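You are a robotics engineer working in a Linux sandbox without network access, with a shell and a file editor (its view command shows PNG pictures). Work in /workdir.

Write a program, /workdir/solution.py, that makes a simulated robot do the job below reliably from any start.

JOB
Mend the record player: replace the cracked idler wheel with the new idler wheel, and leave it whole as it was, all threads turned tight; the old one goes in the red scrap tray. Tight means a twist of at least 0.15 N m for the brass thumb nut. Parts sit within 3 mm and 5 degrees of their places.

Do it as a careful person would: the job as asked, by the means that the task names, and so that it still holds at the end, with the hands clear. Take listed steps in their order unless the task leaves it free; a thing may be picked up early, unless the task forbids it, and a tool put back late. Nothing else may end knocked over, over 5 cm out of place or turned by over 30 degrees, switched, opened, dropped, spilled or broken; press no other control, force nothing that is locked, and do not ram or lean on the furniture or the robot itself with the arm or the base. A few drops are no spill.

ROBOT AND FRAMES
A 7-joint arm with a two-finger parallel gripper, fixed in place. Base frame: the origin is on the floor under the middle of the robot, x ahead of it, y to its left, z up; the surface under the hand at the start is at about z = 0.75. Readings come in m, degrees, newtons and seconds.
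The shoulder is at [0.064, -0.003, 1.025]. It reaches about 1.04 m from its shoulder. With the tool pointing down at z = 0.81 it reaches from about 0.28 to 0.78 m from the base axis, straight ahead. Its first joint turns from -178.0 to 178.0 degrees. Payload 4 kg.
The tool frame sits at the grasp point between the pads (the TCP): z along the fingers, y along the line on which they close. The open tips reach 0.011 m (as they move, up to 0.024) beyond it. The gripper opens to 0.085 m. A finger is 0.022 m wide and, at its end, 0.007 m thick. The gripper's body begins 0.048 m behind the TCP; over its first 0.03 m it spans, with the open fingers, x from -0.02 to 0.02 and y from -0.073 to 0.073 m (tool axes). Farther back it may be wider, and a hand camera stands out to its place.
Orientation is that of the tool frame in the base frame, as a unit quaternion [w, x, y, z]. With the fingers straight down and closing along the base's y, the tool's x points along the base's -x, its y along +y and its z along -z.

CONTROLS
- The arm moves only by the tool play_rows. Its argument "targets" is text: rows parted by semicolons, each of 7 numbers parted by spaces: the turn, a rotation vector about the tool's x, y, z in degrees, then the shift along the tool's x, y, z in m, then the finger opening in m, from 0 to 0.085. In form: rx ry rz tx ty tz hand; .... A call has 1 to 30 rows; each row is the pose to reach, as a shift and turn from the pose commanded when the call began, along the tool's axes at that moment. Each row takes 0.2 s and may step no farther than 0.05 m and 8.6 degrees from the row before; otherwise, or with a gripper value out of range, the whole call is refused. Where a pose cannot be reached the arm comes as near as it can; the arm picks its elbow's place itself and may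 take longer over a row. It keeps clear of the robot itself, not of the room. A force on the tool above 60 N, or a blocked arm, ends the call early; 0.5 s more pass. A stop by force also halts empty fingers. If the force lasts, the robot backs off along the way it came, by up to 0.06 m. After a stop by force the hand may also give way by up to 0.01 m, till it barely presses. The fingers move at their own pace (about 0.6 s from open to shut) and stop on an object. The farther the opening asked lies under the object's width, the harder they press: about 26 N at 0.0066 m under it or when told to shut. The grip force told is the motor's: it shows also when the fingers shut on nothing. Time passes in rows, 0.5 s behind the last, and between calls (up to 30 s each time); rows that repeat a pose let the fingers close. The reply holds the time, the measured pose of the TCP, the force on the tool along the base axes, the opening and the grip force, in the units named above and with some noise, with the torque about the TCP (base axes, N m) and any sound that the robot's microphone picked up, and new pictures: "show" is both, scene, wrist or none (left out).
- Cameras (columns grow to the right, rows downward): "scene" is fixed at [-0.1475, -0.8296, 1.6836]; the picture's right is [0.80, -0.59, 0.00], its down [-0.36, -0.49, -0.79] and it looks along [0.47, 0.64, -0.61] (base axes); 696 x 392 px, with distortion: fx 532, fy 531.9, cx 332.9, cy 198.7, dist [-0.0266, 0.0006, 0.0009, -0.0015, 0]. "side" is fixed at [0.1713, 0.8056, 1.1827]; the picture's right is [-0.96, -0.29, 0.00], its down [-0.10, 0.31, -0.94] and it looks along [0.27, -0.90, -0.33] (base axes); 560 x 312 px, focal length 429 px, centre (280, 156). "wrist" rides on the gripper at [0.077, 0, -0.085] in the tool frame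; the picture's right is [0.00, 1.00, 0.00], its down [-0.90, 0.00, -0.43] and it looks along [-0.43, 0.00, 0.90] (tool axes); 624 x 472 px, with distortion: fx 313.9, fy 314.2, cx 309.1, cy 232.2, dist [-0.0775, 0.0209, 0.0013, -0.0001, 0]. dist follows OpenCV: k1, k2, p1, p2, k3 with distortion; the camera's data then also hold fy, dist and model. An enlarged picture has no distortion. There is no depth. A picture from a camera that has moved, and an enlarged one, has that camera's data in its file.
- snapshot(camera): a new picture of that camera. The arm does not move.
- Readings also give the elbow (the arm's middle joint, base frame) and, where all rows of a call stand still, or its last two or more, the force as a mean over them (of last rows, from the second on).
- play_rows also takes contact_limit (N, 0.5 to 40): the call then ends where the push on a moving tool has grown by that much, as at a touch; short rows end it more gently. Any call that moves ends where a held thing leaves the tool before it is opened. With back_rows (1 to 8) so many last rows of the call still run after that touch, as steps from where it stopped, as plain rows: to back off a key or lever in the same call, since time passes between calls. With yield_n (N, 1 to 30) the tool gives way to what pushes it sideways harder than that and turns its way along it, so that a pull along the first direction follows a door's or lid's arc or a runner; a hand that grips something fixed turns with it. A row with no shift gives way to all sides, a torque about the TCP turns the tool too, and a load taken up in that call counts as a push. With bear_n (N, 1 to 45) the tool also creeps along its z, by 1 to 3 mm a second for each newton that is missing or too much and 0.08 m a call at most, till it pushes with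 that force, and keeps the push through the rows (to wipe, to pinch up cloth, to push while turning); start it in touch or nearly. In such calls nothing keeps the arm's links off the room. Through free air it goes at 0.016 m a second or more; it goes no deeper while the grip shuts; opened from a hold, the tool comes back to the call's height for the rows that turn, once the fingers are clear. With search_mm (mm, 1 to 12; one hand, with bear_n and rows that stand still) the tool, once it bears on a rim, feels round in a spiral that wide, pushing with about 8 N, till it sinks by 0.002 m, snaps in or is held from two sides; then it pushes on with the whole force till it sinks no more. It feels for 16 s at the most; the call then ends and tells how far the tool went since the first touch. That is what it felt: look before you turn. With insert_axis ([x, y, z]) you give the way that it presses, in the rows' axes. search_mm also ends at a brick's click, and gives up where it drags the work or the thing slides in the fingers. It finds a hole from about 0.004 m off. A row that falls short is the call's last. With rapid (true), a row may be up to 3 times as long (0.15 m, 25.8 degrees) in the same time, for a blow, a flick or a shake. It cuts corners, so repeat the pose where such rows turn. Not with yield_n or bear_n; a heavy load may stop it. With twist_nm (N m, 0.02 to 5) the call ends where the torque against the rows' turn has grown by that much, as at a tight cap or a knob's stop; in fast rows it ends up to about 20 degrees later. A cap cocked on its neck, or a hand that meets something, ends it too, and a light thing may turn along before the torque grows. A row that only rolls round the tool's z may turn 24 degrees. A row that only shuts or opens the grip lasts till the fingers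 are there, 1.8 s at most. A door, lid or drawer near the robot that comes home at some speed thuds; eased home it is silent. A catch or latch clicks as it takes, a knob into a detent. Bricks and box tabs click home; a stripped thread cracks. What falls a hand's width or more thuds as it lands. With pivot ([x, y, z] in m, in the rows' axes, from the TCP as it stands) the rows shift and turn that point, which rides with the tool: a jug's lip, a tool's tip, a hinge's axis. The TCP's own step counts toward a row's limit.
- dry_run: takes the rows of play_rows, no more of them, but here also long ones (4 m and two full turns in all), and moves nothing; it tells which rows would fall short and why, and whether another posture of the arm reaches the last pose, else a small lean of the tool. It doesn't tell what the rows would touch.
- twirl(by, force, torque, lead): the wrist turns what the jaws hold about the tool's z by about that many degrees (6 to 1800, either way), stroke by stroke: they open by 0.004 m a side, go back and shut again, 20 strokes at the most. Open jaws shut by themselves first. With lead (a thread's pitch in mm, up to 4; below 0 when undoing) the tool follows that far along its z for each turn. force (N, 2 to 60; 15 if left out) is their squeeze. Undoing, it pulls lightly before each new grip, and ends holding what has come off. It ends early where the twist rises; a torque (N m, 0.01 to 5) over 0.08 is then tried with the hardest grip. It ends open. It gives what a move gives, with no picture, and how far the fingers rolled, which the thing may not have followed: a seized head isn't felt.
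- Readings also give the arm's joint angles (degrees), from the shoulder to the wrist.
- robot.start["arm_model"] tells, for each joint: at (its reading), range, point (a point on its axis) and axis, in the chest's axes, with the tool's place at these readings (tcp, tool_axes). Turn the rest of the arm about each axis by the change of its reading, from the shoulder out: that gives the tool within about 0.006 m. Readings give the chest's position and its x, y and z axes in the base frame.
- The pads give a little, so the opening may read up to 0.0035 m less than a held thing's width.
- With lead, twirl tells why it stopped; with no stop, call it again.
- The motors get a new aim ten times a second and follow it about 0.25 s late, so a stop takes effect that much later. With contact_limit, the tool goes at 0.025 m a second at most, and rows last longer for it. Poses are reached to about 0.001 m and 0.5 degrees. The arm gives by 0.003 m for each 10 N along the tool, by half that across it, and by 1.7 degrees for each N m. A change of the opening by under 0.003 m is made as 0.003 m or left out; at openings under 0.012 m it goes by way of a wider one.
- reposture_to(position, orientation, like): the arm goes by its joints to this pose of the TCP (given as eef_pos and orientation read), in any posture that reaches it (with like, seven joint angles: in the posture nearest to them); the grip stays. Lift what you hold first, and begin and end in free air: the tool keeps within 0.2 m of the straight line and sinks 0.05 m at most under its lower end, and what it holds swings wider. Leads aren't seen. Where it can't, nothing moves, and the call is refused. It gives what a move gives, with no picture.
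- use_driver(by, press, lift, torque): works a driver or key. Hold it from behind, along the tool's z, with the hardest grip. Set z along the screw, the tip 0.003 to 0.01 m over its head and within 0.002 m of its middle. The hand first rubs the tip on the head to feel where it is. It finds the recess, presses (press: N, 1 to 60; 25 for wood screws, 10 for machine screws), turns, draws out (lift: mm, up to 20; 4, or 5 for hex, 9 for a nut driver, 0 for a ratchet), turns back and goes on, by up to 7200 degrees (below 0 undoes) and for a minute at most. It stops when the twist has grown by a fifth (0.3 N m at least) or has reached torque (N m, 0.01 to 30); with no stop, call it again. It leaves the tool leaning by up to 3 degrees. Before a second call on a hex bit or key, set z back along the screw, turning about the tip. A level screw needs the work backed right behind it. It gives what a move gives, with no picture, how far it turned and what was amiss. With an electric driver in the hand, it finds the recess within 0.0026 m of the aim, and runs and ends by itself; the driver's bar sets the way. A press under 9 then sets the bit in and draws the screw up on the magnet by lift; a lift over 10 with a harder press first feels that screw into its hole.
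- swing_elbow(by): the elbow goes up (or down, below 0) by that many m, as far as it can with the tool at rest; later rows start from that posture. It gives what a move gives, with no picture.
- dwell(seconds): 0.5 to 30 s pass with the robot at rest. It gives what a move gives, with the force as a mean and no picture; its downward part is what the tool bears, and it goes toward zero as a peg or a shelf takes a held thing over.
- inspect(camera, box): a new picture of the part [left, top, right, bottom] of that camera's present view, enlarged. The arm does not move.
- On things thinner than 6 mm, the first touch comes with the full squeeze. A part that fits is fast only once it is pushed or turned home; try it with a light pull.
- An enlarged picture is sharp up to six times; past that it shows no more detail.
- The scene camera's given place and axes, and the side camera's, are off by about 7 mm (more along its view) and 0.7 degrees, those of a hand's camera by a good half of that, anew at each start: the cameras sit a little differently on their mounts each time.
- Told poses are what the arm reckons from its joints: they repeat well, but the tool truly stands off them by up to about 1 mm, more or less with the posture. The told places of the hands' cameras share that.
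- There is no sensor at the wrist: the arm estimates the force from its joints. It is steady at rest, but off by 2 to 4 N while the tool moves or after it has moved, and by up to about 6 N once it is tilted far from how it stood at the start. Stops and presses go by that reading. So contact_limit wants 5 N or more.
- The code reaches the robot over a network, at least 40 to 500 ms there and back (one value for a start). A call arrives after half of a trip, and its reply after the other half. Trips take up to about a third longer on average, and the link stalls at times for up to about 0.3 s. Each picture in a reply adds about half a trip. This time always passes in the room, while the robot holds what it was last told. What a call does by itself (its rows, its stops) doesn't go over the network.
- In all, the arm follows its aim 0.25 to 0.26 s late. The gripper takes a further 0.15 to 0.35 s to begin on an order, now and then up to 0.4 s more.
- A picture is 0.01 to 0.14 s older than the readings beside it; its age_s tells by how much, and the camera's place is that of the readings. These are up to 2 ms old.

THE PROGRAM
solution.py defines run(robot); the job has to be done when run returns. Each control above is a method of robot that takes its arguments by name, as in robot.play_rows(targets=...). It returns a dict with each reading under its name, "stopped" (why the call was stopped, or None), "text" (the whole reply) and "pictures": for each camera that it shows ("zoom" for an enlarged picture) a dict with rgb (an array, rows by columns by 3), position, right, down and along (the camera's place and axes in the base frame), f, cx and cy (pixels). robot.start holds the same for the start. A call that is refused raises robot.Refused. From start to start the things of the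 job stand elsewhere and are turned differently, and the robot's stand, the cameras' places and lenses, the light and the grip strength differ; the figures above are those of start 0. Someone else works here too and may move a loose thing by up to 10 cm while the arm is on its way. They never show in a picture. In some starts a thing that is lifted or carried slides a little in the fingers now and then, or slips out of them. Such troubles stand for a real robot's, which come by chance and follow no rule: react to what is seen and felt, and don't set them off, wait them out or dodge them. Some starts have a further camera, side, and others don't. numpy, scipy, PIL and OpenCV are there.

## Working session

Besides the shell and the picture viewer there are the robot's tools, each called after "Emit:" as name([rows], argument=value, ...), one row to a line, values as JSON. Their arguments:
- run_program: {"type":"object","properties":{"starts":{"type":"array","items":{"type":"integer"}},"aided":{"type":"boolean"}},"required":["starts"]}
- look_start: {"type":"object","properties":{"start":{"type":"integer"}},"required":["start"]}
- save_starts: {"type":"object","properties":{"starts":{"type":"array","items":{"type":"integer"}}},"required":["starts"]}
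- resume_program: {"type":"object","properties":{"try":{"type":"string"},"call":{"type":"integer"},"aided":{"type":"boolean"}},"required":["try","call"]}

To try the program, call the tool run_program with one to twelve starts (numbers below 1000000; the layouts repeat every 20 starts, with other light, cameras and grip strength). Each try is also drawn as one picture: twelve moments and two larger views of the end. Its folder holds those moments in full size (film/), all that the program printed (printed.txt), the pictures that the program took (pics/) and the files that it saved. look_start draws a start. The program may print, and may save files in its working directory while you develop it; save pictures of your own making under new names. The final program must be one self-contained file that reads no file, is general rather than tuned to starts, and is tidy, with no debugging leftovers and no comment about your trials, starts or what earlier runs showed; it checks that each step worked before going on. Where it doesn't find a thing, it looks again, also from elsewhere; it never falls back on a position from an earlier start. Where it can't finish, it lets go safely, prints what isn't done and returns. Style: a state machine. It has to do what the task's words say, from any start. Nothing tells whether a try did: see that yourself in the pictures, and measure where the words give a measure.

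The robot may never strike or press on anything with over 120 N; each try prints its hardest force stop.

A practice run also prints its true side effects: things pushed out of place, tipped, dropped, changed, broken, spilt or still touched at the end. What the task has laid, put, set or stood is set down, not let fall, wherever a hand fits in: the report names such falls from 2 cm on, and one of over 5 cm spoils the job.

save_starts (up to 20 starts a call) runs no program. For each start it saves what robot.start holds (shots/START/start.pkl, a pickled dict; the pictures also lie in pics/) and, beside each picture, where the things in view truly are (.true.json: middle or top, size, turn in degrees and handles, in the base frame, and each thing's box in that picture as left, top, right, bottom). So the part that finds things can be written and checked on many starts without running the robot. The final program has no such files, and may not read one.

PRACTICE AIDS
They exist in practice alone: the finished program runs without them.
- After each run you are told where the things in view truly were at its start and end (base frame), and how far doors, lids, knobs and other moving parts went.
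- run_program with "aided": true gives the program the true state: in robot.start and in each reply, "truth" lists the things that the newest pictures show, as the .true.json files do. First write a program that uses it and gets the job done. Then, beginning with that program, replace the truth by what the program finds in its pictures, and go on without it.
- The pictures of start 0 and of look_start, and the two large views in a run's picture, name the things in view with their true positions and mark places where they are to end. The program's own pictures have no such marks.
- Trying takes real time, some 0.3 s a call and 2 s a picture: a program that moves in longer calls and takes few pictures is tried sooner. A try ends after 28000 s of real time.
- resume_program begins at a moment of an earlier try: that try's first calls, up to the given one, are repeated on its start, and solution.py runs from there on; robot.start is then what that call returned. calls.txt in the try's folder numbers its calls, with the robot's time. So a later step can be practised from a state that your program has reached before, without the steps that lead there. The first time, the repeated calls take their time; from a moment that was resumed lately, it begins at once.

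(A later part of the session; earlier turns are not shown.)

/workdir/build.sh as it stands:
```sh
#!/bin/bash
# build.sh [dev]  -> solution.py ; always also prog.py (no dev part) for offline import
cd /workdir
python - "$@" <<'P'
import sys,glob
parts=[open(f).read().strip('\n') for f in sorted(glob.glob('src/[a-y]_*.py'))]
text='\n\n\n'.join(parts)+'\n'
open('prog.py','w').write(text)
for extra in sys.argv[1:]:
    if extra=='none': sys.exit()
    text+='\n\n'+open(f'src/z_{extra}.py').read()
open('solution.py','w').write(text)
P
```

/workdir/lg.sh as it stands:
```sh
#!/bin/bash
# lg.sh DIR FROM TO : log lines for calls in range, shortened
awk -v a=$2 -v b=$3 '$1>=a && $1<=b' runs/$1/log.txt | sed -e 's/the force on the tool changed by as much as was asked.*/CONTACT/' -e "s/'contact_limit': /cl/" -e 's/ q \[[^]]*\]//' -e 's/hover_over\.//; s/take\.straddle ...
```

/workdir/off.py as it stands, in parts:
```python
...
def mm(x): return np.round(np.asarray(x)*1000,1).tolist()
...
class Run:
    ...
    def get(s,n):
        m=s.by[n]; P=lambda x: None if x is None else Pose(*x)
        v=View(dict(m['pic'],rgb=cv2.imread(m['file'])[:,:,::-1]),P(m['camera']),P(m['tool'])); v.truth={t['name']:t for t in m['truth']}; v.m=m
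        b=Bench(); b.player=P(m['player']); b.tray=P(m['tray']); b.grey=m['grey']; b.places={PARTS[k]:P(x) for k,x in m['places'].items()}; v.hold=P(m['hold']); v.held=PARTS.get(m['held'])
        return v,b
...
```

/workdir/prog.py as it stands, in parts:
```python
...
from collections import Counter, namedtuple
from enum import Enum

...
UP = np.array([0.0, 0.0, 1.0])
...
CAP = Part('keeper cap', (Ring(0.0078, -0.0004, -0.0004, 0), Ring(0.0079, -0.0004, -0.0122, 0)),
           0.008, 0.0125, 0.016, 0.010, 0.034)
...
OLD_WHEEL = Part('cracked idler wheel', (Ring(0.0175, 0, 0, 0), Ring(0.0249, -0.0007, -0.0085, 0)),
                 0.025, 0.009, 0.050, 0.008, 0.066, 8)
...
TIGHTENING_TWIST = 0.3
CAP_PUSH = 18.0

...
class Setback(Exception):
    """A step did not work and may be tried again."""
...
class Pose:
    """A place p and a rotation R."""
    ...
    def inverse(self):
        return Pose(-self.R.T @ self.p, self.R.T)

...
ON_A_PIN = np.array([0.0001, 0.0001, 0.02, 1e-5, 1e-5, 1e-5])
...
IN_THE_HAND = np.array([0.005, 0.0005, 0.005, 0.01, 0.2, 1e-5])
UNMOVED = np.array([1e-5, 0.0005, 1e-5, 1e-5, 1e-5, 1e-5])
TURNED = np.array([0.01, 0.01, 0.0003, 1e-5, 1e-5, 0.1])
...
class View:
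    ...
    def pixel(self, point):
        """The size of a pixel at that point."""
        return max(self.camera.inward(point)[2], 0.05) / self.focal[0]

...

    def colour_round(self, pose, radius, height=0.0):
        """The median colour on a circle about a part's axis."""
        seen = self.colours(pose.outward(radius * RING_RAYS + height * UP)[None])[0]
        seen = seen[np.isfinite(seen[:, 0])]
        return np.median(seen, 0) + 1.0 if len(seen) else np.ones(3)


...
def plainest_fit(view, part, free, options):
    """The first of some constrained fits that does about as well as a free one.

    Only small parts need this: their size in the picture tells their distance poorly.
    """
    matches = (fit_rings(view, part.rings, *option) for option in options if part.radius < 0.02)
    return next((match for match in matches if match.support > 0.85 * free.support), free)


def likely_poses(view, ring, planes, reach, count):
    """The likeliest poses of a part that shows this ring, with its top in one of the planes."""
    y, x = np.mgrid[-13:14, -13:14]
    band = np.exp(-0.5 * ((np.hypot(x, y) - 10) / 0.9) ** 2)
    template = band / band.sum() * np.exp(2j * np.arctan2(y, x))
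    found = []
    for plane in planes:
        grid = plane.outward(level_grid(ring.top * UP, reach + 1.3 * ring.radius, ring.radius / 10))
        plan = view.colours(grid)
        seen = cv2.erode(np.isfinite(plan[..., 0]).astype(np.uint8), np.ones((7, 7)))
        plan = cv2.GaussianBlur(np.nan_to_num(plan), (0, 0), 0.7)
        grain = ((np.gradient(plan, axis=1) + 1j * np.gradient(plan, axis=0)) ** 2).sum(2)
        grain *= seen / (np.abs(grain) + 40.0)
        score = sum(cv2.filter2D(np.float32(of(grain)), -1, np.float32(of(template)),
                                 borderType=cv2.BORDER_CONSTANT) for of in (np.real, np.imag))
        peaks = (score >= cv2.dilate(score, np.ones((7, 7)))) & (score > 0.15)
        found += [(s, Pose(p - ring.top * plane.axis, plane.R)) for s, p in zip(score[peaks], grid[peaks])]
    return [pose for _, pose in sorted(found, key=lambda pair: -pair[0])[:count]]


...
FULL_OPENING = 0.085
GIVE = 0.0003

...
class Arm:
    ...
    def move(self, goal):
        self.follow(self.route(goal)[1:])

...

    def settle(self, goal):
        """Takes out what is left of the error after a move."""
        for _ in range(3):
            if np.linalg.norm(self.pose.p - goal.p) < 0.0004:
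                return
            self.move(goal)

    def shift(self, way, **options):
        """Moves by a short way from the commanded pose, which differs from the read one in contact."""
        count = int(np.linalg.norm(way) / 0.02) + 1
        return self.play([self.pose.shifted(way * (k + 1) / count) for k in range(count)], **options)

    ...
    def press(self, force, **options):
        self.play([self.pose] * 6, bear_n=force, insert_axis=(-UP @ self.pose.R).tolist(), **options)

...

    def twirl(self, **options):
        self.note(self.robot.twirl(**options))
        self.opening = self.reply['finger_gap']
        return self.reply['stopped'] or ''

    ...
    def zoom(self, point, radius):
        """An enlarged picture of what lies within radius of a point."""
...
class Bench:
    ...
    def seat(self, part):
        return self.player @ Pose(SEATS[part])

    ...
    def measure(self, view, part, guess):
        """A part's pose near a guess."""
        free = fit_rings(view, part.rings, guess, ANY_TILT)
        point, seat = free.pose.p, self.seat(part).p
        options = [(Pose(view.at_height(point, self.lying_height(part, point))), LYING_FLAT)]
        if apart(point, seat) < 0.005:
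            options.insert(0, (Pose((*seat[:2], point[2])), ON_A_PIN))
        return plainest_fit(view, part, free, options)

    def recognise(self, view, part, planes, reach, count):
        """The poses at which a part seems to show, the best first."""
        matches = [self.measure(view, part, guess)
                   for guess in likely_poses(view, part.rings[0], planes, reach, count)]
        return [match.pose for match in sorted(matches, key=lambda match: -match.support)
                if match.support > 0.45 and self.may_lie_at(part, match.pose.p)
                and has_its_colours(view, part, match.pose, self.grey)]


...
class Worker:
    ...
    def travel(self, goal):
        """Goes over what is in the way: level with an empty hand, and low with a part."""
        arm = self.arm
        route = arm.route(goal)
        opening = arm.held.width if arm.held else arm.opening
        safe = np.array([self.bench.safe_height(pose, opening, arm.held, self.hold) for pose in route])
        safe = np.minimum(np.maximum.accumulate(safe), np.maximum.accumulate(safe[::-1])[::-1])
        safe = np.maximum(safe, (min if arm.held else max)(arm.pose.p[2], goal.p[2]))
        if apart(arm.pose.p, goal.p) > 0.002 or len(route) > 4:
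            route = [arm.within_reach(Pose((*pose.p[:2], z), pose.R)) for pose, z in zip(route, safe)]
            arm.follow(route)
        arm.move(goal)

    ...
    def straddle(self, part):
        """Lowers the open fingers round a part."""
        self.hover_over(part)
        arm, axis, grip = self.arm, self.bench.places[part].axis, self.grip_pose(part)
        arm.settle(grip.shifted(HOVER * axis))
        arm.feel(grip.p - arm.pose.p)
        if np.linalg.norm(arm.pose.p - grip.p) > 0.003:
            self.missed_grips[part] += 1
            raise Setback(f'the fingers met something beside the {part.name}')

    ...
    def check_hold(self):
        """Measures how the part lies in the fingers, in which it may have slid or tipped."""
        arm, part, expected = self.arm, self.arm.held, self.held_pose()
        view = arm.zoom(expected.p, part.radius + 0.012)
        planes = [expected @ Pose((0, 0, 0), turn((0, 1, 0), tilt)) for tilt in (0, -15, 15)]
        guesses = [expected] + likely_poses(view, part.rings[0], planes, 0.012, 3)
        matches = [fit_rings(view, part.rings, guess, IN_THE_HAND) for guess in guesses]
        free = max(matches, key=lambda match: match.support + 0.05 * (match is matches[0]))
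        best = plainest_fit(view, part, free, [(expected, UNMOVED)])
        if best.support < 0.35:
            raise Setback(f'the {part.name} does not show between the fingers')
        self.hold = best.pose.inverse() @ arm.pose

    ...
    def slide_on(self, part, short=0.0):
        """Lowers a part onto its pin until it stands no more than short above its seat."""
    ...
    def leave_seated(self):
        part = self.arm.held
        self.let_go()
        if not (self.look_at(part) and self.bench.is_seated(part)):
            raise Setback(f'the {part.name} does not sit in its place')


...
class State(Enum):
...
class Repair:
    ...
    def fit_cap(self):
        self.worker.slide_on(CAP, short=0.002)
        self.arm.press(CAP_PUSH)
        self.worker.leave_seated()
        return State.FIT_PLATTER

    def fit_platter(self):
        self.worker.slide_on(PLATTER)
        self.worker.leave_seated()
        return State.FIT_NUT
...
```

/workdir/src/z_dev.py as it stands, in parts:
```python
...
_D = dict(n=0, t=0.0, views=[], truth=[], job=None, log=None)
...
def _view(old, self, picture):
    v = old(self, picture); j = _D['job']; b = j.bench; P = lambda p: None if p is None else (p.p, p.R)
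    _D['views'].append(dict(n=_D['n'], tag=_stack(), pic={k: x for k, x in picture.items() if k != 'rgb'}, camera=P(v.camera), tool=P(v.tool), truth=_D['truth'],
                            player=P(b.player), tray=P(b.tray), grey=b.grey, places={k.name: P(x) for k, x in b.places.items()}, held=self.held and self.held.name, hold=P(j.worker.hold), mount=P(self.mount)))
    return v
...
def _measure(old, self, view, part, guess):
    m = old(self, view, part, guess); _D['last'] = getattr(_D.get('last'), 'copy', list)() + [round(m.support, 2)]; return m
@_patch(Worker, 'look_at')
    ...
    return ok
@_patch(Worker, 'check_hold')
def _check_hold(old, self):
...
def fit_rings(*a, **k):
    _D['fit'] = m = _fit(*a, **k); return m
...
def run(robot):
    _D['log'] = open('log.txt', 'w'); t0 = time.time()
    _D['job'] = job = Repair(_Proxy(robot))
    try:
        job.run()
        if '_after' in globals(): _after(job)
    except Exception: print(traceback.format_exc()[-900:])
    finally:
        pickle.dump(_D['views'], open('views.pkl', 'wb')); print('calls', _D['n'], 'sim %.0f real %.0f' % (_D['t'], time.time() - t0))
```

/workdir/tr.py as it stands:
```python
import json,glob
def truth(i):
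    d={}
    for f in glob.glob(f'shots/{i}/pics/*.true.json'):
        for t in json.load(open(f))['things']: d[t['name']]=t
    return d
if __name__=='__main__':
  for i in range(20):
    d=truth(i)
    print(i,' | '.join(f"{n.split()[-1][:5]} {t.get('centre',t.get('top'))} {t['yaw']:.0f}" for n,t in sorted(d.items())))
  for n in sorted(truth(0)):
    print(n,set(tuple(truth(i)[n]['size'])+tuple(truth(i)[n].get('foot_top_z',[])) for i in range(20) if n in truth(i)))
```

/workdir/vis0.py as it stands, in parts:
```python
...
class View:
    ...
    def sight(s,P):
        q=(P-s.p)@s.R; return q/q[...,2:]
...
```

```bash
cd /workdir && python - <<'E'
import re
def sub(f,a,b,n=1):
    s=open(f).read(); assert s.count(a)>=1,(f,a); open(f,'w').write(s.replace(a,b) if n==0 else s.replace(a,b,n))
A,B,C,D,E,F=['src/%s.py'%x for x in('a_model','b_vision','c_arm','d_bench','e_worker','f_job')]
sub(C,'''    def settle(self, goal):
        """Takes out what is left of the error after a move."""
        for _ in range(3):
            if np.linalg.norm(self.pose.p - goal.p) < 0.0004:
                return
            self.move(goal)

''','')
for f in (E,F): sub(f,'arm.settle(','arm.move(',0)
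sub(C,'GIVE = 0.0003','GIVE = 0.0005')
sub(C,'''    def twirl(self''','''    def holds_fast(self):
        """Tries what is gripped with a light pull."""
        start = self.pose.p[2]
        for _ in range(6):
            self.shift(GIVE * (self.reply['ft_force'][2] + LIGHT_PULL + 1.0) * UP)
            if self.pose.p[2] > start + 0.002:
                return False
            if self.reply['ft_force'][2] < -LIGHT_PULL:
                self.shift(-GIVE * LIGHT_PULL * UP)
                return True
        return False

    def twirl(self''')
sub(C,'GIVE = 0.0005','GIVE = 0.0005\nLIGHT_PULL = 5.0')
sub(A,'CAP_PUSH = 18.0','CAP_PUSHES = (16.0, 26.0)')
sub(F,'''        self.worker.slide_on(CAP, short=0.002)
        self.arm.press(CAP_PUSH)
        self.worker.leave_seated()
        return State.FIT_PLATTER
''','''        self.worker.slide_on(CAP, short=0.002)
        for push in CAP_PUSHES:
            self.arm.press(push)
            if self.arm.holds_fast():
                self.worker.leave_seated()
                return State.FIT_PLATTER
        raise Setback('it has not snapped home')
''')
sub(B,'''    def colour_round(self''','''    def softened(self, point, size):
        """This view without detail that is smaller than size at that point."""
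        view = copy(self)
        view.rgb = cv2.GaussianBlur(self.rgb, (0, 0), max(0.1, 0.35 * size / self.pixel(point)))
        return view

    def colour_round(self''')
sub(A,'from enum import Enum','from copy import copy\nfrom enum import Enum')
sub(B,'''    found = []
    for plane in planes:''','''    found, view = [], view.softened(planes[0].p, ring.radius / 10)
    for plane in planes:''')
sub(D,'''                   for guess in likely_poses(view, part.rings[0], planes, reach, count)]''','''                   for guess in planes[:1] + likely_poses(view, part.rings[0], planes, reach, count)]''')
sub(D,'''            options.insert(0, (Pose((*seat[:2], point[2])), ON_A_PIN))''','''            sight = point - view.camera.p
            nearest = point + sight * ((seat - point)[:2] @ sight[:2]) / (sight[:2] @ sight[:2])
            options.insert(0, (Pose((*seat[:2], nearest[2])), ON_A_PIN))''')
sub(B,'UNMOVED =','SLID = np.array([0.001, 0.0005, 0.005, 1e-5, 1e-5, 1e-5])\nUNMOVED =')
sub(E,'''        best = plainest_fit(view, part, free, [(expected, UNMOVED)])''','''        best = plainest_fit(view, part, free, [(expected, UNMOVED), (expected, SLID)])''')
sub(B,'match.support > 0.85 * free.support','match.support > 0.75 * free.support')
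sub('src/z_dev.py','mount=P(self.mount))','mount=P(self.mount), rest=P(b.platter_rest))')
sub('src/z_dev.py',"[round(m.support, 2)]","[round(float(m.support), 2)]")
sub('src/z_dev.py',"    _D['log'] = open('log.txt', 'w'); t0 = time.time()\n","    _D['log'] = open('log.txt', 'w'); t0 = time.time()\n    pickle.dump(dict(robot.start, pictures={'wrist': {k: v for k, v in robot.start['pictures']['wrist'].items() if k != 'rgb'}}), open('start.pkl', 'wb'))\n")
E
./build.sh dev && cat > t7.py <<'E'
from off import *
for d in ('011_start0','011_start15'):
    r=Run(d)
    for m in r.meta:
        if m['tag'].endswith('check_hold.zoom.view'.replace('.view','')) or 'check_hold' in m['tag']:
            v,b=r.get(m['n']); part=v.held; e=v.tool@v.hold.inverse()
            if part.radius<0.02:
                fr=fit_rings(v,part.rings,e,IN_THE_HAND); print(d,m['n'],part.name,'free %.2f tilt %.1f'%(fr.support,fr.pose.tilt),['%.2f'%fit_rings(v,part.rings,e,s).support for s in (UNMOVED,SLID)])
r=Run('011_start0')
for m in r.meta:
    if 'look_at' in m['tag'] and 105<m['n']<190:
        v,b=r.get(m['n']); g=b.seat(OLD_WHEEL); print(m['n'],[ (round(x.support,2)) for x in [b.measure(v,OLD_WHEEL,q) for q in [g]+likely_poses(v,OLD_WHEEL.rings[0],[g],0.01,3)]],len(b.recognise(v,OLD_WHEEL,[g],0.01,3)))
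v,b=Run('011_start15').get(176); m=b.measure(v,CAP,b.seat(CAP)); print(mm(m.pose.p-b.seat(CAP).p),m.support)
E
python t7.py
```

```text
011_start0 69 thumb nut free 0.86 tilt 1.5 ['0.81', '0.88']
011_start0 105 keeper cap free 0.79 tilt 1.4 ['0.75', '0.81']
011_start15 66 thumb nut free 0.86 tilt 0.9 ['0.80', '0.86']
011_start15 104 keeper cap free 0.81 tilt 7.6 ['0.72', '0.72']
011_start15 162 keeper cap free 0.78 tilt 7.4 ['0.65', '0.67']
011_start15 167 keeper cap free 0.81 tilt 0.3 ['0.81', '0.78']
011_start15 223 thumb nut free 0.87 tilt 0.8 ['0.62', '0.93']
112 [np.float64(0.0)] 0
116 [np.float64(0.97), np.float64(0.97), np.float64(0.12)] 2
124 [np.float64(0.97), np.float64(0.97), np.float64(0.18)] 2
132 [np.float64(0.97), np.float64(0.97), np.float64(0.24)] 2
140 [np.float64(0.97), np.float64(0.97), np.float64(0.14)] 2
148 [np.float64(0.96), np.float64(0.95), np.float64(0.16)] 2
157 [np.float64(0.96), np.float64(0.96), np.float64(0.16)] 2
165 [np.float64(0.97), np.float64(0.97), np.float64(0.14)] 2
173 [np.float64(0.97), np.float64(0.97), np.float64(0.14)] 2
181 [np.float64(0.96), np.float64(0.97), np.float64(0.13)] 2
189 [np.float64(0.97), np.float64(0.96), np.float64(0.13)] 2
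[-0.0, 0.0, 0.9] 0.8611111111111112
```

Emit:
run_program(starts=[0,1,2,3,4,5,6,7,8,9,10,11], aided=true)

```text
start 0: the program ran to its end; ended at 705 s after 268 calls; force stops 0; side effects: none; picture: runs/014_start0/film.png
truly, at the start (base frame, m): portable record player middle [0.388, -0.012, 0.815], turned -97.0 degrees; new idler wheel middle [0.59, 0.29, 0.771], turned 180.0 degrees; record platter middle [0.399, 0.032, 0.846], turned -97.0 degrees; brass thumb nut middle [0.399, 0.032, 0.873], turned -97.0 degrees; red scrap tray top [0.582, -0.27, 0.754], turned -109.0 degrees; spares board middle [0.59, 0.29, 0.762], turned -90.0 degrees
truly, at the end (base frame, m): portable record player middle [0.387, -0.011, 0.815], turned -97.0 degrees; new idler wheel middle [0.351, 0.003, 0.83], turned 152.0 degrees; record platter middle [0.398, 0.033, 0.846], turned -98.0 degrees; brass thumb nut middle [0.398, 0.033, 0.873], turned -176.0 degrees; cracked idler wheel middle [0.582, -0.27, 0.758], turned -125.0 degrees; red scrap tray top [0.582, -0.27, 0.754], turned -109.0 degrees; record player leaflet middle [0.762, 0.042, 0.883], turned -91.0 degrees
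[call 157 t 407] Could not press the keeper cap on: it has not snapped home
[call 167 t 418] Could not press the keeper cap on: it has not snapped home
[call 192 t 445] Could not press the keeper cap on: it has not snapped home
The record player is mended.
calls 268 sim 705 real 1070

start 1: the program ran to its end; ended at 638 s after 221 calls; force stops 0; side effects: none; picture: runs/014_start1/film.png
truly, at the start (base frame, m): portable record player middle [0.388, -0.086, 0.815], turned -96.0 degrees; new idler wheel middle [0.583, 0.24, 0.771], turned 173.0 degrees; record platter middle [0.398, -0.042, 0.846], turned -96.0 degrees; brass thumb nut middle [0.398, -0.042, 0.873], turned -96.0 degrees; red scrap tray top [0.59, -0.27, 0.754], turned -90.0 degrees; red scrap tray middle [0.59, -0.27, 0.764], turned -90.0 degrees; record player leaflet middle [0.76, -0.01, 0.883], turned -90.0 degrees
truly, at the end (base frame, m): portable record player middle [0.388, -0.086, 0.815], turned -96.0 degrees; new idler wheel middle [0.352, -0.072, 0.83], turned 134.0 degrees; record platter middle [0.397, -0.041, 0.846], turned -95.0 degrees; brass thumb nut middle [0.398, -0.041, 0.873], turned 4.0 degrees; cracked idler wheel middle [0.592, -0.271, 0.758], turned -109.0 degrees; red scrap tray top [0.59, -0.27, 0.754], turned -90.0 degrees; record player leaflet middle [0.76, -0.01, 0.883], turned -90.0 degrees; red scrap tray middle [0.59, -0.27, 0.764], turned -90.0 degrees
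The record player is mended.
calls 221 sim 638 real 882

start 2: the program ran to its end; ended at 671 s after 221 calls; force stops 0; side effects: none; picture: runs/014_start2/film.png
truly, at the start (base frame, m): portable record player middle [0.272, 0.348, 0.815], turned -39.0 degrees; new idler wheel middle [0.237, 0.661, 0.771], turned -135.0 degrees; record platter middle [0.24, 0.381, 0.846], turned -39.0 degrees; brass thumb nut middle [0.24, 0.381, 0.873], turned -39.0 degrees; red scrap tray top [0.617, 0.258, 0.754], turned -47.0 degrees; spares board middle [0.237, 0.661, 0.762], turned -45.0 degrees
truly, at the end (base frame, m): portable record player middle [0.271, 0.348, 0.815], turned -39.0 degrees; new idler wheel middle [0.241, 0.326, 0.83], turned -149.0 degrees; record platter middle [0.24, 0.381, 0.846], turned -40.0 degrees; brass thumb nut middle [0.24, 0.381, 0.873], turned -163.0 degrees; cracked idler wheel middle [0.618, 0.258, 0.758], turned -75.0 degrees; red scrap tray top [0.618, 0.258, 0.754], turned -47.0 degrees; spares board middle [0.237, 0.661, 0.762], turned -45.0 degrees; record player leaflet middle [0.554, 0.603, 0.883], turned -47.0 degrees
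The record player is mended.
calls 221 sim 671 real 977

start 3: the program ran to its end; ended at 708 s after 245 calls; force stops 0; side effects: none; picture: runs/014_start3/film.png
truly, at the start (base frame, m): portable record player middle [0.377, 0.442, 0.815], turned -41.0 degrees; new idler wheel middle [0.286, 0.717, 0.771], turned -134.0 degrees; record platter middle [0.347, 0.476, 0.846], turned -41.0 degrees; brass thumb nut middle [0.347, 0.476, 0.873], turned -41.0 degrees; red scrap tray top [0.618, 0.296, 0.754], turned -52.0 degrees
truly, at the end (base frame, m): portable record player middle [0.374, 0.441, 0.815], turned -40.0 degrees; new idler wheel middle [0.343, 0.419, 0.83], turned -151.0 degrees; record platter middle [0.343, 0.474, 0.846], turned -45.0 degrees; brass thumb nut middle [0.343, 0.474, 0.873], turned 130.0 degrees; cracked idler wheel middle [0.62, 0.296, 0.758], turned -68.0 degrees; red scrap tray top [0.619, 0.296, 0.754], turned -52.0 degrees; record player leaflet middle [0.597, 0.625, 0.883], turned -47.0 degrees; spares board middle [0.286, 0.717, 0.762], turned -44.0 degrees
[call 72 t 294] Could not take off the platter: the platter is stuck
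While recovering: the platter left the fingers
[call 155 t 420] Could not press the keeper cap on: the keeper cap left the fingers
The record player is mended.
calls 245 sim 708 real 976

start 4: the program ran to its end; ended at 681 s after 245 calls; force stops 0; side effects: none; picture: runs/014_start4/film.png
truly, at the start (base frame, m): portable record player middle [0.472, 0.327, 0.815], turned -37.0 degrees; new idler wheel middle [0.349, 0.543, 0.771], turned -132.0 degrees; record platter middle [0.439, 0.358, 0.846], turned -37.0 degrees; brass thumb nut middle [0.439, 0.358, 0.873], turned -37.0 degrees; red scrap tray top [0.714, 0.134, 0.754], turned -45.0 degrees
truly, at the end (base frame, m): portable record player middle [0.472, 0.327, 0.815], turned -37.0 degrees; new idler wheel middle [0.442, 0.303, 0.83], turned -155.0 degrees; record platter middle [0.439, 0.359, 0.846], turned -32.0 degrees; brass thumb nut middle [0.439, 0.358, 0.873], turned 164.0 degrees; cracked idler wheel middle [0.714, 0.133, 0.758], turned -65.0 degrees; red scrap tray top [0.714, 0.134, 0.754], turned -45.0 degrees; record player leaflet middle [0.65, 0.495, 0.883], turned -45.0 degrees; spares board middle [0.349, 0.543, 0.762], turned -42.0 degrees
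[call 73 t 294] Could not take off the platter: the platter left the fingers
[call 176 t 432] Could not put the platter back: a move ended early: stopped in row 6: the held thing left the tool; the commanded pose is now the measured one
While recovering: the platter left the fingers
The record player is mended.
calls 245 sim 681 real 971

start 5: the program ran to its end; ended at 677 s after 219 calls; force stops 0; side effects: none; picture: runs/014_start5/film.png
truly, at the start (base frame, m): portable record player middle [0.485, -0.067, 0.815], turned -85.0 degrees; new idler wheel middle [0.589, 0.2, 0.771], turned 175.0 degrees; record platter middle [0.486, -0.022, 0.846], turned -85.0 degrees; brass thumb nut middle [0.486, -0.022, 0.873], turned -85.0 degrees; red scrap tray top [0.591, -0.364, 0.754], turned -95.0 degrees; red scrap tray middle [0.591, -0.364, 0.764], turned -95.0 degrees
truly, at the end (base frame, m): portable record player middle [0.485, -0.067, 0.815], turned -85.0 degrees; new idler wheel middle [0.447, -0.061, 0.83], turned 139.0 degrees; record platter middle [0.486, -0.022, 0.846], turned -84.0 degrees; brass thumb nut middle [0.486, -0.022, 0.873], turned 145.0 degrees; cracked idler wheel middle [0.592, -0.363, 0.758], turned -110.0 degrees; red scrap tray top [0.591, -0.364, 0.754], turned -95.0 degrees; record player leaflet middle [0.76, -0.06, 0.883], turned -90.0 degrees; spares board middle [0.589, 0.2, 0.762], turned -95.0 degrees
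The record player is mended.
calls 219 sim 677 real 920

start 6: the program ran to its end; ended at 659 s after 218 calls; force stops 0; side effects: none; picture: runs/014_start6/film.png
truly, at the start (base frame, m): portable record player middle [0.368, 0.339, 0.815], turned -45.0 degrees; new idler wheel middle [0.302, 0.674, 0.771], turned -130.0 degrees; record platter middle [0.34, 0.374, 0.846], turned -45.0 degrees; brass thumb nut middle [0.34, 0.374, 0.873], turned -45.0 degrees; red scrap tray top [0.682, 0.254, 0.754], turned -34.0 degrees
truly, at the end (base frame, m): portable record player middle [0.368, 0.339, 0.815], turned -45.0 degrees; record platter middle [0.34, 0.374, 0.846], turned -46.0 degrees; brass thumb nut middle [0.34, 0.374, 0.873], turned 166.0 degrees; cracked idler wheel middle [0.682, 0.255, 0.758], turned -72.0 degrees; red scrap tray top [0.682, 0.254, 0.754], turned -34.0 degrees; record player leaflet middle [0.599, 0.62, 0.883], turned -45.0 degrees; spares board middle [0.302, 0.674, 0.762], turned -40.0 degrees
The record player is mended.
calls 218 sim 659 real 938

start 7: the program ran to its end; ended at 714 s after 221 calls; force stops 0; side effects: none; picture: runs/014_start7/film.png
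truly, at the start (base frame, m): portable record player middle [0.328, 0.304, 0.815], turned -39.0 degrees; new idler wheel middle [0.283, 0.622, 0.771], turned -135.0 degrees; record platter middle [0.296, 0.336, 0.846], turned -39.0 degrees; brass thumb nut middle [0.296, 0.336, 0.873], turned -39.0 degrees; red scrap tray top [0.641, 0.197, 0.754], turned -41.0 degrees
truly, at the end (base frame, m): portable record player middle [0.328, 0.304, 0.815], turned -39.0 degrees; new idler wheel middle [0.297, 0.282, 0.83], turned -155.0 degrees; record platter middle [0.296, 0.337, 0.846], turned -49.0 degrees; brass thumb nut middle [0.296, 0.336, 0.873], turned -163.0 degrees; cracked idler wheel middle [0.642, 0.198, 0.758], turned -70.0 degrees; red scrap tray top [0.641, 0.197, 0.754], turned -41.0 degrees; spares board middle [0.283, 0.622, 0.762], turned -45.0 degrees; record player leaflet middle [0.56, 0.598, 0.883], turned -48.0 degrees
The record player is mended.
calls 221 sim 714 real 985

start 8: the program ran to its end; ended at 646 s after 221 calls; force stops 0; side effects: none; picture: runs/014_start8/film.png
truly, at the start (base frame, m): portable record player middle [0.437, -0.058, 0.815], turned -99.0 degrees; new idler wheel middle [0.588, 0.203, 0.771], turned -177.0 degrees; record platter middle [0.449, -0.015, 0.846], turned -99.0 degrees; brass thumb nut middle [0.449, -0.015, 0.873], turned -99.0 degrees; red scrap tray top [0.547, -0.338, 0.754], turned -96.0 degrees; record player leaflet middle [0.76, -0.06, 0.883], turned -90.0 degrees
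truly, at the end (base frame, m): portable record player middle [0.437, -0.058, 0.815], turned -99.0 degrees; new idler wheel middle [0.402, -0.043, 0.83], turned 155.0 degrees; record platter middle [0.449, -0.015, 0.846], turned -106.0 degrees; brass thumb nut middle [0.448, -0.015, 0.873], turned 141.0 degrees; cracked idler wheel middle [0.547, -0.338, 0.758], turned -127.0 degrees; red scrap tray top [0.547, -0.338, 0.754], turned -96.0 degrees; record player leaflet middle [0.76, -0.06, 0.883], turned -90.0 degrees; spares board middle [0.589, 0.203, 0.762], turned -87.0 degrees
The record player is mended.
calls 221 sim 646 real 942

start 9: the program ran to its end; ended at 1377 s after 306 calls; force stops 0; side effects: none; picture: runs/014_start9/film.png
truly, at the start (base frame, m): portable record player middle [0.474, -0.078, 0.815], turned -84.0 degrees; new idler wheel middle [0.59, 0.19, 0.771], turned 180.0 degrees; record platter middle [0.475, -0.033, 0.846], turned -84.0 degrees; brass thumb nut middle [0.475, -0.033, 0.873], turned -84.0 degrees; red scrap tray top [0.576, -0.328, 0.754], turned -94.0 degrees; red scrap tray middle [0.576, -0.328, 0.764], turned -94.0 degrees
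truly, at the end (base frame, m): portable record player middle [0.474, -0.078, 0.815], turned -84.0 degrees; new idler wheel middle [0.436, -0.072, 0.83], turned 149.0 degrees; record platter middle [0.474, -0.033, 0.846], turned -84.0 degrees; brass thumb nut middle [0.474, -0.033, 0.873], turned -25.0 degrees; cracked idler wheel middle [0.578, -0.326, 0.758], turned -106.0 degrees; red scrap tray top [0.576, -0.328, 0.754], turned -94.0 degrees; record player leaflet middle [0.769, -0.085, 0.883], turned -89.0 degrees; spares board middle [0.59, 0.19, 0.762], turned -90.0 degrees; red scrap tray middle [0.576, -0.328, 0.764], turned -94.0 degrees
[call 102 t 712] Could not take off the thumb nut: the thumb nut has not come off
The record player is mended.
calls 306 sim 1377 real 1627

start 10: the program ran to its end; ended at 647 s after 223 calls; force stops 0; side effects: none; picture: runs/014_start10/film.png
truly, at the start (base frame, m): portable record player middle [0.527, -0.086, 0.815], turned -87.0 degrees; new idler wheel middle [0.596, 0.154, 0.771], turned 175.0 degrees; record platter middle [0.53, -0.041, 0.846], turned -87.0 degrees; brass thumb nut middle [0.53, -0.041, 0.873], turned -87.0 degrees; red scrap tray top [0.578, -0.398, 0.754], turned -91.0 degrees
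truly, at the end (base frame, m): portable record player middle [0.527, -0.086, 0.815], turned -87.0 degrees; new idler wheel middle [0.489, -0.078, 0.83], turned 148.0 degrees; record platter middle [0.53, -0.041, 0.846], turned -87.0 degrees; brass thumb nut middle [0.53, -0.041, 0.873], turned 139.0 degrees; cracked idler wheel middle [0.578, -0.398, 0.758], turned -115.0 degrees; red scrap tray top [0.578, -0.398, 0.754], turned -91.0 degrees; record player leaflet middle [0.767, -0.159, 0.883], turned -90.0 degrees; spares board middle [0.596, 0.154, 0.762], turned -95.0 degrees
The record player is mended.
calls 223 sim 647 real 983

start 11: the program ran to its end; ended at 680 s after 233 calls; force stops 0; side effects: none; picture: runs/014_start11/film.png
truly, at the start (base frame, m): portable record player middle [0.47, -0.019, 0.815], turned -81.0 degrees; new idler wheel middle [0.607, 0.261, 0.771], turned 179.0 degrees; record platter middle [0.468, 0.026, 0.846], turned -81.0 degrees; brass thumb nut middle [0.468, 0.026, 0.873], turned -81.0 degrees; red scrap tray top [0.59, -0.27, 0.754], turned -90.0 degrees; red scrap tray middle [0.59, -0.27, 0.764], turned -90.0 degrees
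truly, at the end (base frame, m): portable record player middle [0.47, -0.019, 0.815], turned -81.0 degrees; new idler wheel middle [0.432, -0.015, 0.83], turned 147.0 degrees; record platter middle [0.468, 0.026, 0.846], turned -82.0 degrees; brass thumb nut middle [0.468, 0.026, 0.873], turned 149.0 degrees; cracked idler wheel middle [0.592, -0.269, 0.758], turned -106.0 degrees; red scrap tray top [0.59, -0.27, 0.754], turned -90.0 degrees; record player leaflet middle [0.757, -0.02, 0.883], turned -90.0 degrees; spares board middle [0.607, 0.26, 0.762], turned -91.0 degrees; red scrap tray middle [0.59, -0.27, 0.764], turned -90.0 degrees
[call 179 t 447] Could not put the thumb nut on the spindle: the thumb nut left the fingers
The record player is mended.
calls 233 sim 680 real 938
```

```bash
cd /workdir && for s in 0 1 2 3 4 5 6 7 8 9 10 11; do echo -n "$s: "; grep "LOOK keeper cap" runs/014_start$s/log.txt | tail -1 | cut -c12-150; grep -c "heard: snap" runs/014_start$s/log.txt; done; ./lg.sh 014_start0 143 215 200 | cut -c1-200
```

```text
0:   LOOK keeper cap True [0.79, 0.79, 0.44, 0.34] moved [0.1 0.2 0.7] tilt 0.0 pin 0.1 | err [-0.6 -0.3 -0.2] tilt 0
7
1:   LOOK keeper cap True [0.9, 0.9, 0.42, 0.4] moved [0.3 -0.1 0.9] tilt 0.0 pin -0.2 | err [-0.1 0.2 -0.8] tilt 0
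1
2:   LOOK keeper cap True [0.81, 0.49, 0.37, 0.32] moved [0.2 -0.6 -0.7] tilt 0.0 pin -0.4 | err [-0.1 -0.9 -0.7] tilt 0
1
3:   LOOK keeper cap True [0.8, 0.8, 0.47, 0.22] moved [-0.2 0.0 -0.6] tilt 0.0 pin -0.2 | err [-0.0 0.0 -0.1] tilt 0
1
4:   LOOK keeper cap True [0.72, 0.72, 0.39, 0.36] moved [0.3 0.3 1.0] tilt 0.0 pin 0.3 | err [-0.4 -1.1 -0.3] tilt 0
1
5:   LOOK keeper cap True [0.74, 0.74, 0.53, 0.49] moved [0.1 -0.2 -0.2] tilt 0.0 pin -0.7 | err [-1.2 -1.1 -1.2] tilt 0
1
6:   LOOK keeper cap True [0.83, 0.84, 0.55, 0.33] moved [-0.4 -0.4 -0.7] tilt 0.0 pin -0.3 | err [0.0 -1.0 -0.6] tilt 0
1
7:   LOOK keeper cap True [0.72, 0.72, 0.51, 0.49] moved [-0.2 -0.2 -0.1] tilt 0.0 pin 0.3 | err [0.1 -0.0 -0.1] tilt 0
1
8:   LOOK keeper cap True [0.76, 0.76, 0.32, 0.39] moved [0.4 0.2 0.6] tilt 0.0 pin 0.2 | err [-0.9 0.1 -0.4] tilt 0
1
9:   LOOK keeper cap True [0.75, 0.75, 0.3, 0.41] moved [-0.8 -0.1 -0.4] tilt 0.0 pin -0.0 | err [0.7 -0.4 -0.3] tilt 0
1
10:   LOOK keeper cap True [0.85, 0.86, 0.4, 0.51] moved [0.3 0.5 -0.1] tilt 0.0 pin -0.5 | err [-0.4 -1.2 -1.0] tilt 0
1
11:   LOOK keeper cap True [0.77, 0.77, 0.38, 0.35] moved [-0.2 -0.1 -0.0] tilt 0.0 pin -0.2 | err [-0.2 -0.7 -0.3] tilt 0
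1
143  390.3   LOOK keeper cap True [0.91, 0.91, 0.23, 0.28] moved [-0.0 0.0 -0.0] tilt 0.0 pin None | err [0.4 -0.1 -0.2] tilt 0
144  391.7 slide_on.str.move 2  [362.3 -62.2 872.4] F [-1.2, 0.0, 2.4] g 0.0335 0.0  
145  393.3 slide_on.str.feel 2 {cl6.0} [362.6 -62.4 846.1] F [-0.5, -1.4, 0.8] g 0.0335 0.1  
146  394.7 slide_on.take.set_opening.play 1  [362.6 -62.4 846.2] F [-0.5, -1.4, 0.7] g 0.0156 26.0  
147  395.8 slide_on.take.lift 1 {cl30} [363.1 -62.2 858.7] F [-0.6, 0.7, -1.3] g 0.0156 25.7  
148  397.8 slide_on.bring_over.travel 7  [351.7 1.8 881.7] F [-0.6, -1.1, 1.3] g 0.0156 25.6  
149  398.8 slide_on.bring_over.travel.move 2  [352.3 2.5 882.7] F [-1.0, -1.3, 0.0] g 0.0156 25.7  
150  398.8   TRACK [-0.2 0.1 0.0] yaw -96.82 support 0.78
151  398.8   HOLD keeper cap slid(tool) [0.0 0.3 0.0] tilt 0.2 | err(tool) [0.1 0.6 0.7] tilt 0
152  400.1 slide_on.bring_over.move 2  [352.4 2.2 881.4] F [0.2, 1.4, 0.4] g 0.0156 26.0  
153  401.9 slide_on.feel 2 {cl6.0} [352.6 2.6 861.2] F [0.4, 0.1, -0.6] g 0.0156 25.7 stopped in row 2: CONTACT
154  403.7 press.play 6 {'bear_n': 16.0} [352.7 2.7 861.0] F [-3.7, 0.1, 17.8] g 0.0156 26.2  
155  404.4 holds_fast 1  [352.7 2.8 867.3] F [-1.2, 0.1, -0.6] g 0.0156 25.5  ['heard: pop']
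156  406.2 press.play 6 {'bear_n': 26.0} [352.9 2.6 858.9] F [-5.1, -0.4, 24.3] g 0.0156 25.9  ['heard: snap']
157  407.0 holds_fast 1  [353.1 2.6 866.3] F [-1.7, 0.7, -0.6] g 0.0156 26.0  ['heard: pop']
157  407.0 SETBACK it has not snapped home
158  408.2 attempt.recover.rise_to.move 3  [352.7 2.2 896.2] F [-0.1, 1.2, 0.1] g 0.0156 25.4  
158  408.2 STATE FIT_CAP
159  409.2 slide_on.bring_over.travel.move 2  [352.1 2.8 882.2] F [-0.2, 0.2, 1.8] g 0.0156 25.8  
160  409.2   TRACK [-0.1 -0.1 0.0] yaw -96.79 support 0.8
161  409.2   HOLD keeper cap slid(tool) [-0.9 0.1 -1.4] tilt 0.2 | err(tool) [-0.0 0.5 1.8] tilt 1
162  410.5 slide_on.bring_over.move 2  [353.4 3.0 881.1] F [-2.1, 0.2, 2.4] g 0.0156 25.5  
163  412.4 slide_on.feel 2 {cl6.0} [353.0 2.7 859.1] F [0.1, -0.6, -0.7] g 0.0156 26.0 stopped in row 2: CONTACT
164  414.1 press.play 6 {'bear_n': 16.0} [353.0 2.7 859.1] F [-3.5, -0.7, 16.4] g 0.0156 25.6  
165  414.9 holds_fast 1  [353.2 2.9 866.5] F [-1.8, 0.2, 0.2] g 0.0156 25.9  ['heard: pop']
166  416.7 press.play 6 {'bear_n': 26.0} [353.0 2.6 859.1] F [-5.1, 0.6, 24.7] g 0.0156 25.5  ['heard: snap']
167  417.5 holds_fast 1  [353.1 2.9 866.2] F [-2.2, 0.5, -0.9] g 0.0156 25.8  ['heard: pop']
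167  417.5 SETBACK it has not snapped home
168  418.7 attempt.recover.rise_to.move 3  [352.8 2.3 896.6] F [-0.7, 1.0, -0.4] g 0.0156 25.4  
169  420.7 attempt.recover.set_aside.set_down.bring_over.travel 7  [363.5 -61.8 866.5] F [-2.0, 2.7, 0.2] g 0.0156 26.1  
170  421.7 attempt.recover.set_aside.set_down.bring_over.travel.move 2  [363.5 -61.7 860.4] F [1.4, 1.5, 2.2] g 0.0156 26.4  
171  421.7   HOLD keeper cap slid(tool) [-0.0 0.0 -0.0] tilt 0.0 | err(tool) [-0.5 0.8 1.6] tilt 0
172  422.9 attempt.recover.set_aside.set_down.bring_over.move 2  [362.9 -62.6 859.5] F [1.1, 1.1, 1.5] g 0.0156 25.5  
173  424.5 attempt.recover.set_aside.set_down.feel 2 {cl6.0} [362.4 -62.0 844.1] F [-0.7, -0.4, 2.2] g 0.0156 25.9 stopped in row 2: CONTACT
174  425.6 attempt.recover.set_aside.set_down.let_go.set_opening.play 1  [363.0 -62.4 844.3] F [-1.8, 1.8, 1.9] g 0.0335 0.0  
175  426.6 attempt.recover.set_aside.set_down.let_go 2  [362.5 -62.1 870.8] F [-0.9, -0.1, 0.0] g 0.0335 0.0  
176  426.6   LOOK keeper cap True [0.89, 0.88, 0.38, 0.22] moved [1.0 -0.7 0.7] tilt 0.0 pin None | err [0.2 -0.6 -0.2] tilt 0
176  426.6 STATE FIT_CAP
177  428.0 slide_on.str.travel.move 2  [362.1 -62.8 871.4] F [-1.2, 0.4, 0.1] g 0.0335 0.0  
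178  428.0   LOOK keeper cap True [0.93, 0.93, 0.33, 0.25] moved [0.2 0.1 -0.0] tilt 0.0 pin None | err [0.4 -0.6 -0.2] tilt 0
179  429.4 slide_on.str.move 2  [362.9 -63.0 872.6] F [-0.1, 0.7, 1.7] g 0.0335 0.0  
180  431.1 slide_on.str.feel 2 {cl6.0} [362.1 -62.4 846.8] F [-1.0, 0.7, 1.5] g 0.0335 0.1  
181  432.2 slide_on.take.set_opening.play 1  [362.1 -62.4 846.9] F [-1.1, 0.6, 1.5] g 0.0156 25.6  
182  433.3 slide_on.take.lift 1 {cl30} [362.1 -62.4 858.9] F [0.0, 1.1, 0.8] g 0.0156 25.4  
183  435.3 slide_on.bring_over.travel 7  [351.6 2.8 883.5] F [-0.6, -1.8, 0.8] g 0.0156 26.3  
184  436.3 slide_on.bring_over.travel.move 2  [351.6 2.0 882.3] F [-0.6, -0.1, 1.7] g 0.0156 25.9  
185  436.3   TRACK [0.1 -0.0 0.0] yaw -96.81 support 0.81
186  436.3   HOLD keeper cap slid(tool) [-0.0 -0.1 -0.0] tilt 0.3 | err(tool) [1.0 0.1 0.8] tilt 0
187  437.7 slide_on.bring_over.move 2  [351.8 2.9 883.0] F [-0.6, 0.9, 0.1] g 0.0156 26.0  
188  439.5 slide_on.feel 2 {cl6.0} [352.2 3.0 863.2] F [-0.7, 1.0, 2.1] g 0.0156 26.3 stopped in row 2: CONTACT
189  441.2 press.play 6 {'bear_n': 16.0} [352.2 2.7 861.8] F [-4.5, 0.6, 17.0] g 0.0156 25.7  ['heard: snap']
190  442.0 holds_fast 1  [352.0 3.0 868.3] F [1.2, -0.4, -0.7] g 0.0156 26.0  ['heard: pop']
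191  443.8 press.play 6 {'bear_n': 26.0} [352.2 2.7 859.4] F [-3.4, -0.8, 22.4] g 0.0156 26.0  ['heard: snap']
192  444.6 holds_fast 1  [351.8 3.4 866.9] F [-0.5, -1.2, -1.1] g 0.0156 25.7  ['heard: pop']
192  444.6 SETBACK it has not snapped home
193  445.8 attempt.recover.rise_to.move 3  [351.5 2.9 896.8] F [-2.2, 0.7, 0.2] g 0.0156 26.2  
193  445.8 STATE FIT_CAP
194  446.8 slide_on.bring_over.travel.move 2  [351.5 2.7 882.3] F [-1.2, 0.7, 2.0] g 0.0156 25.7  
195  446.8   TRACK [-0.8 0.3 0.0] yaw -96.76 support 0.78
196  446.8   HOLD keeper cap slid(tool) [-0.8 0.1 -1.7] tilt 0.1 | err(tool) [-0.9 0.4 1.0] tilt 1
197  448.2 slide_on.bring_over.move 2  [351.7 2.7 881.4] F [0.0, 1.4, 2.1] g 0.0156 25.9  
198  450.0 slide_on.feel 2 {cl6.0} [351.7 2.9 860.8] F [0.4, 1.6, 3.1] g 0.0156 26.1 stopped in row 2: CONTACT
199  451.8 press.play 6 {'bear_n': 16.0} [351.8 2.6 859.5] F [-3.0, 0.5, 14.3] g 0.0156 26.0  ['heard: snap']
200  452.6 holds_fast 1  [351.8 2.5 859.5] F [2.6, 0.6, -13.5] g 0.0156 25.7  
201  453.3 holds_fast 1  [351.7 2.5 859.5] F [0.6, 0.9, -7.4] g 0.0156 25.6  
202  454.9 leave_seated.let_go.set_opening.play 1  [351.8 2.5 859.6] F [-0.7, 0.6, 2.6] g 0.0343 0.1  
203  455.9 leave_seated.let_go 2  [352.0 2.5 888.8] F [-1.2, 0.9, 0.0] g 0.0343 0.0  
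204  455.9   LOOK keeper cap True [0.79, 0.79, 0.44, 0.34] moved [0.1 0.2 0.7] tilt 0.0 pin 0.1 | err [-0.6 -0.3 -0.2] tilt 0
204  455.9 STATE FIT_PLATTER
205  459.9 slide_on.str.travel 13  [395.9 285.8 888.8] F [-1.7, 0.3, 1.5] g 0.0585 0.0  
206  461.3 slide_on.str.travel.move 4  [396.3 285.4 828.8] F [0.7, 1.0, 2.2] g 0.0585 0.1  
207  461.3   LOOK platter True [0.93, 0.93, 0.03] moved [0.1 0.2 0.4] tilt 0.1 pin None | err [0.2 -0.3 -0.4] tilt 0
208  462.6 slide_on.str.move 2  [396.6 285.0 828.6] F [0.3, 1.9, 1.8] g 0.0585 0.0  
209  464.2 slide_on.str.feel 2 {cl6.0} [395.4 286.4 802.2] F [0.1, -0.5, 1.8] g 0.0585 0.1  
210  466.1 slide_on.take.set_opening.play 1  [395.7 286.3 802.3] F [-1.0, 0.9, 1.3] g 0.0367 26.1  
211  467.1 slide_on.take.lift 1 {cl30} [395.9 286.5 814.6] F [-1.0, 0.1, -2.4] g 0.0367 26.2  
212  472.2 slide_on.bring_over.travel 22  [397.5 61.7 944.3] F [-0.1, 1.7, -1.5] g 0.0367 25.8  
213  473.4 slide_on.bring_over.travel 3  [397.5 33.6 944.8] F [-2.4, 0.8, -3.1] g 0.0367 25.8  
214  474.3 slide_on.bring_over.travel.move 2  [398.4 33.3 944.0] F [-1.9, 0.8, -2.4] g 0.0367 25.4  
215  474.3   HOLD platter slid(tool) [0.2 -0.8 0.1] tilt 0.0 | err(tool) [0.6 -0.2 0.8] tilt 0
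```

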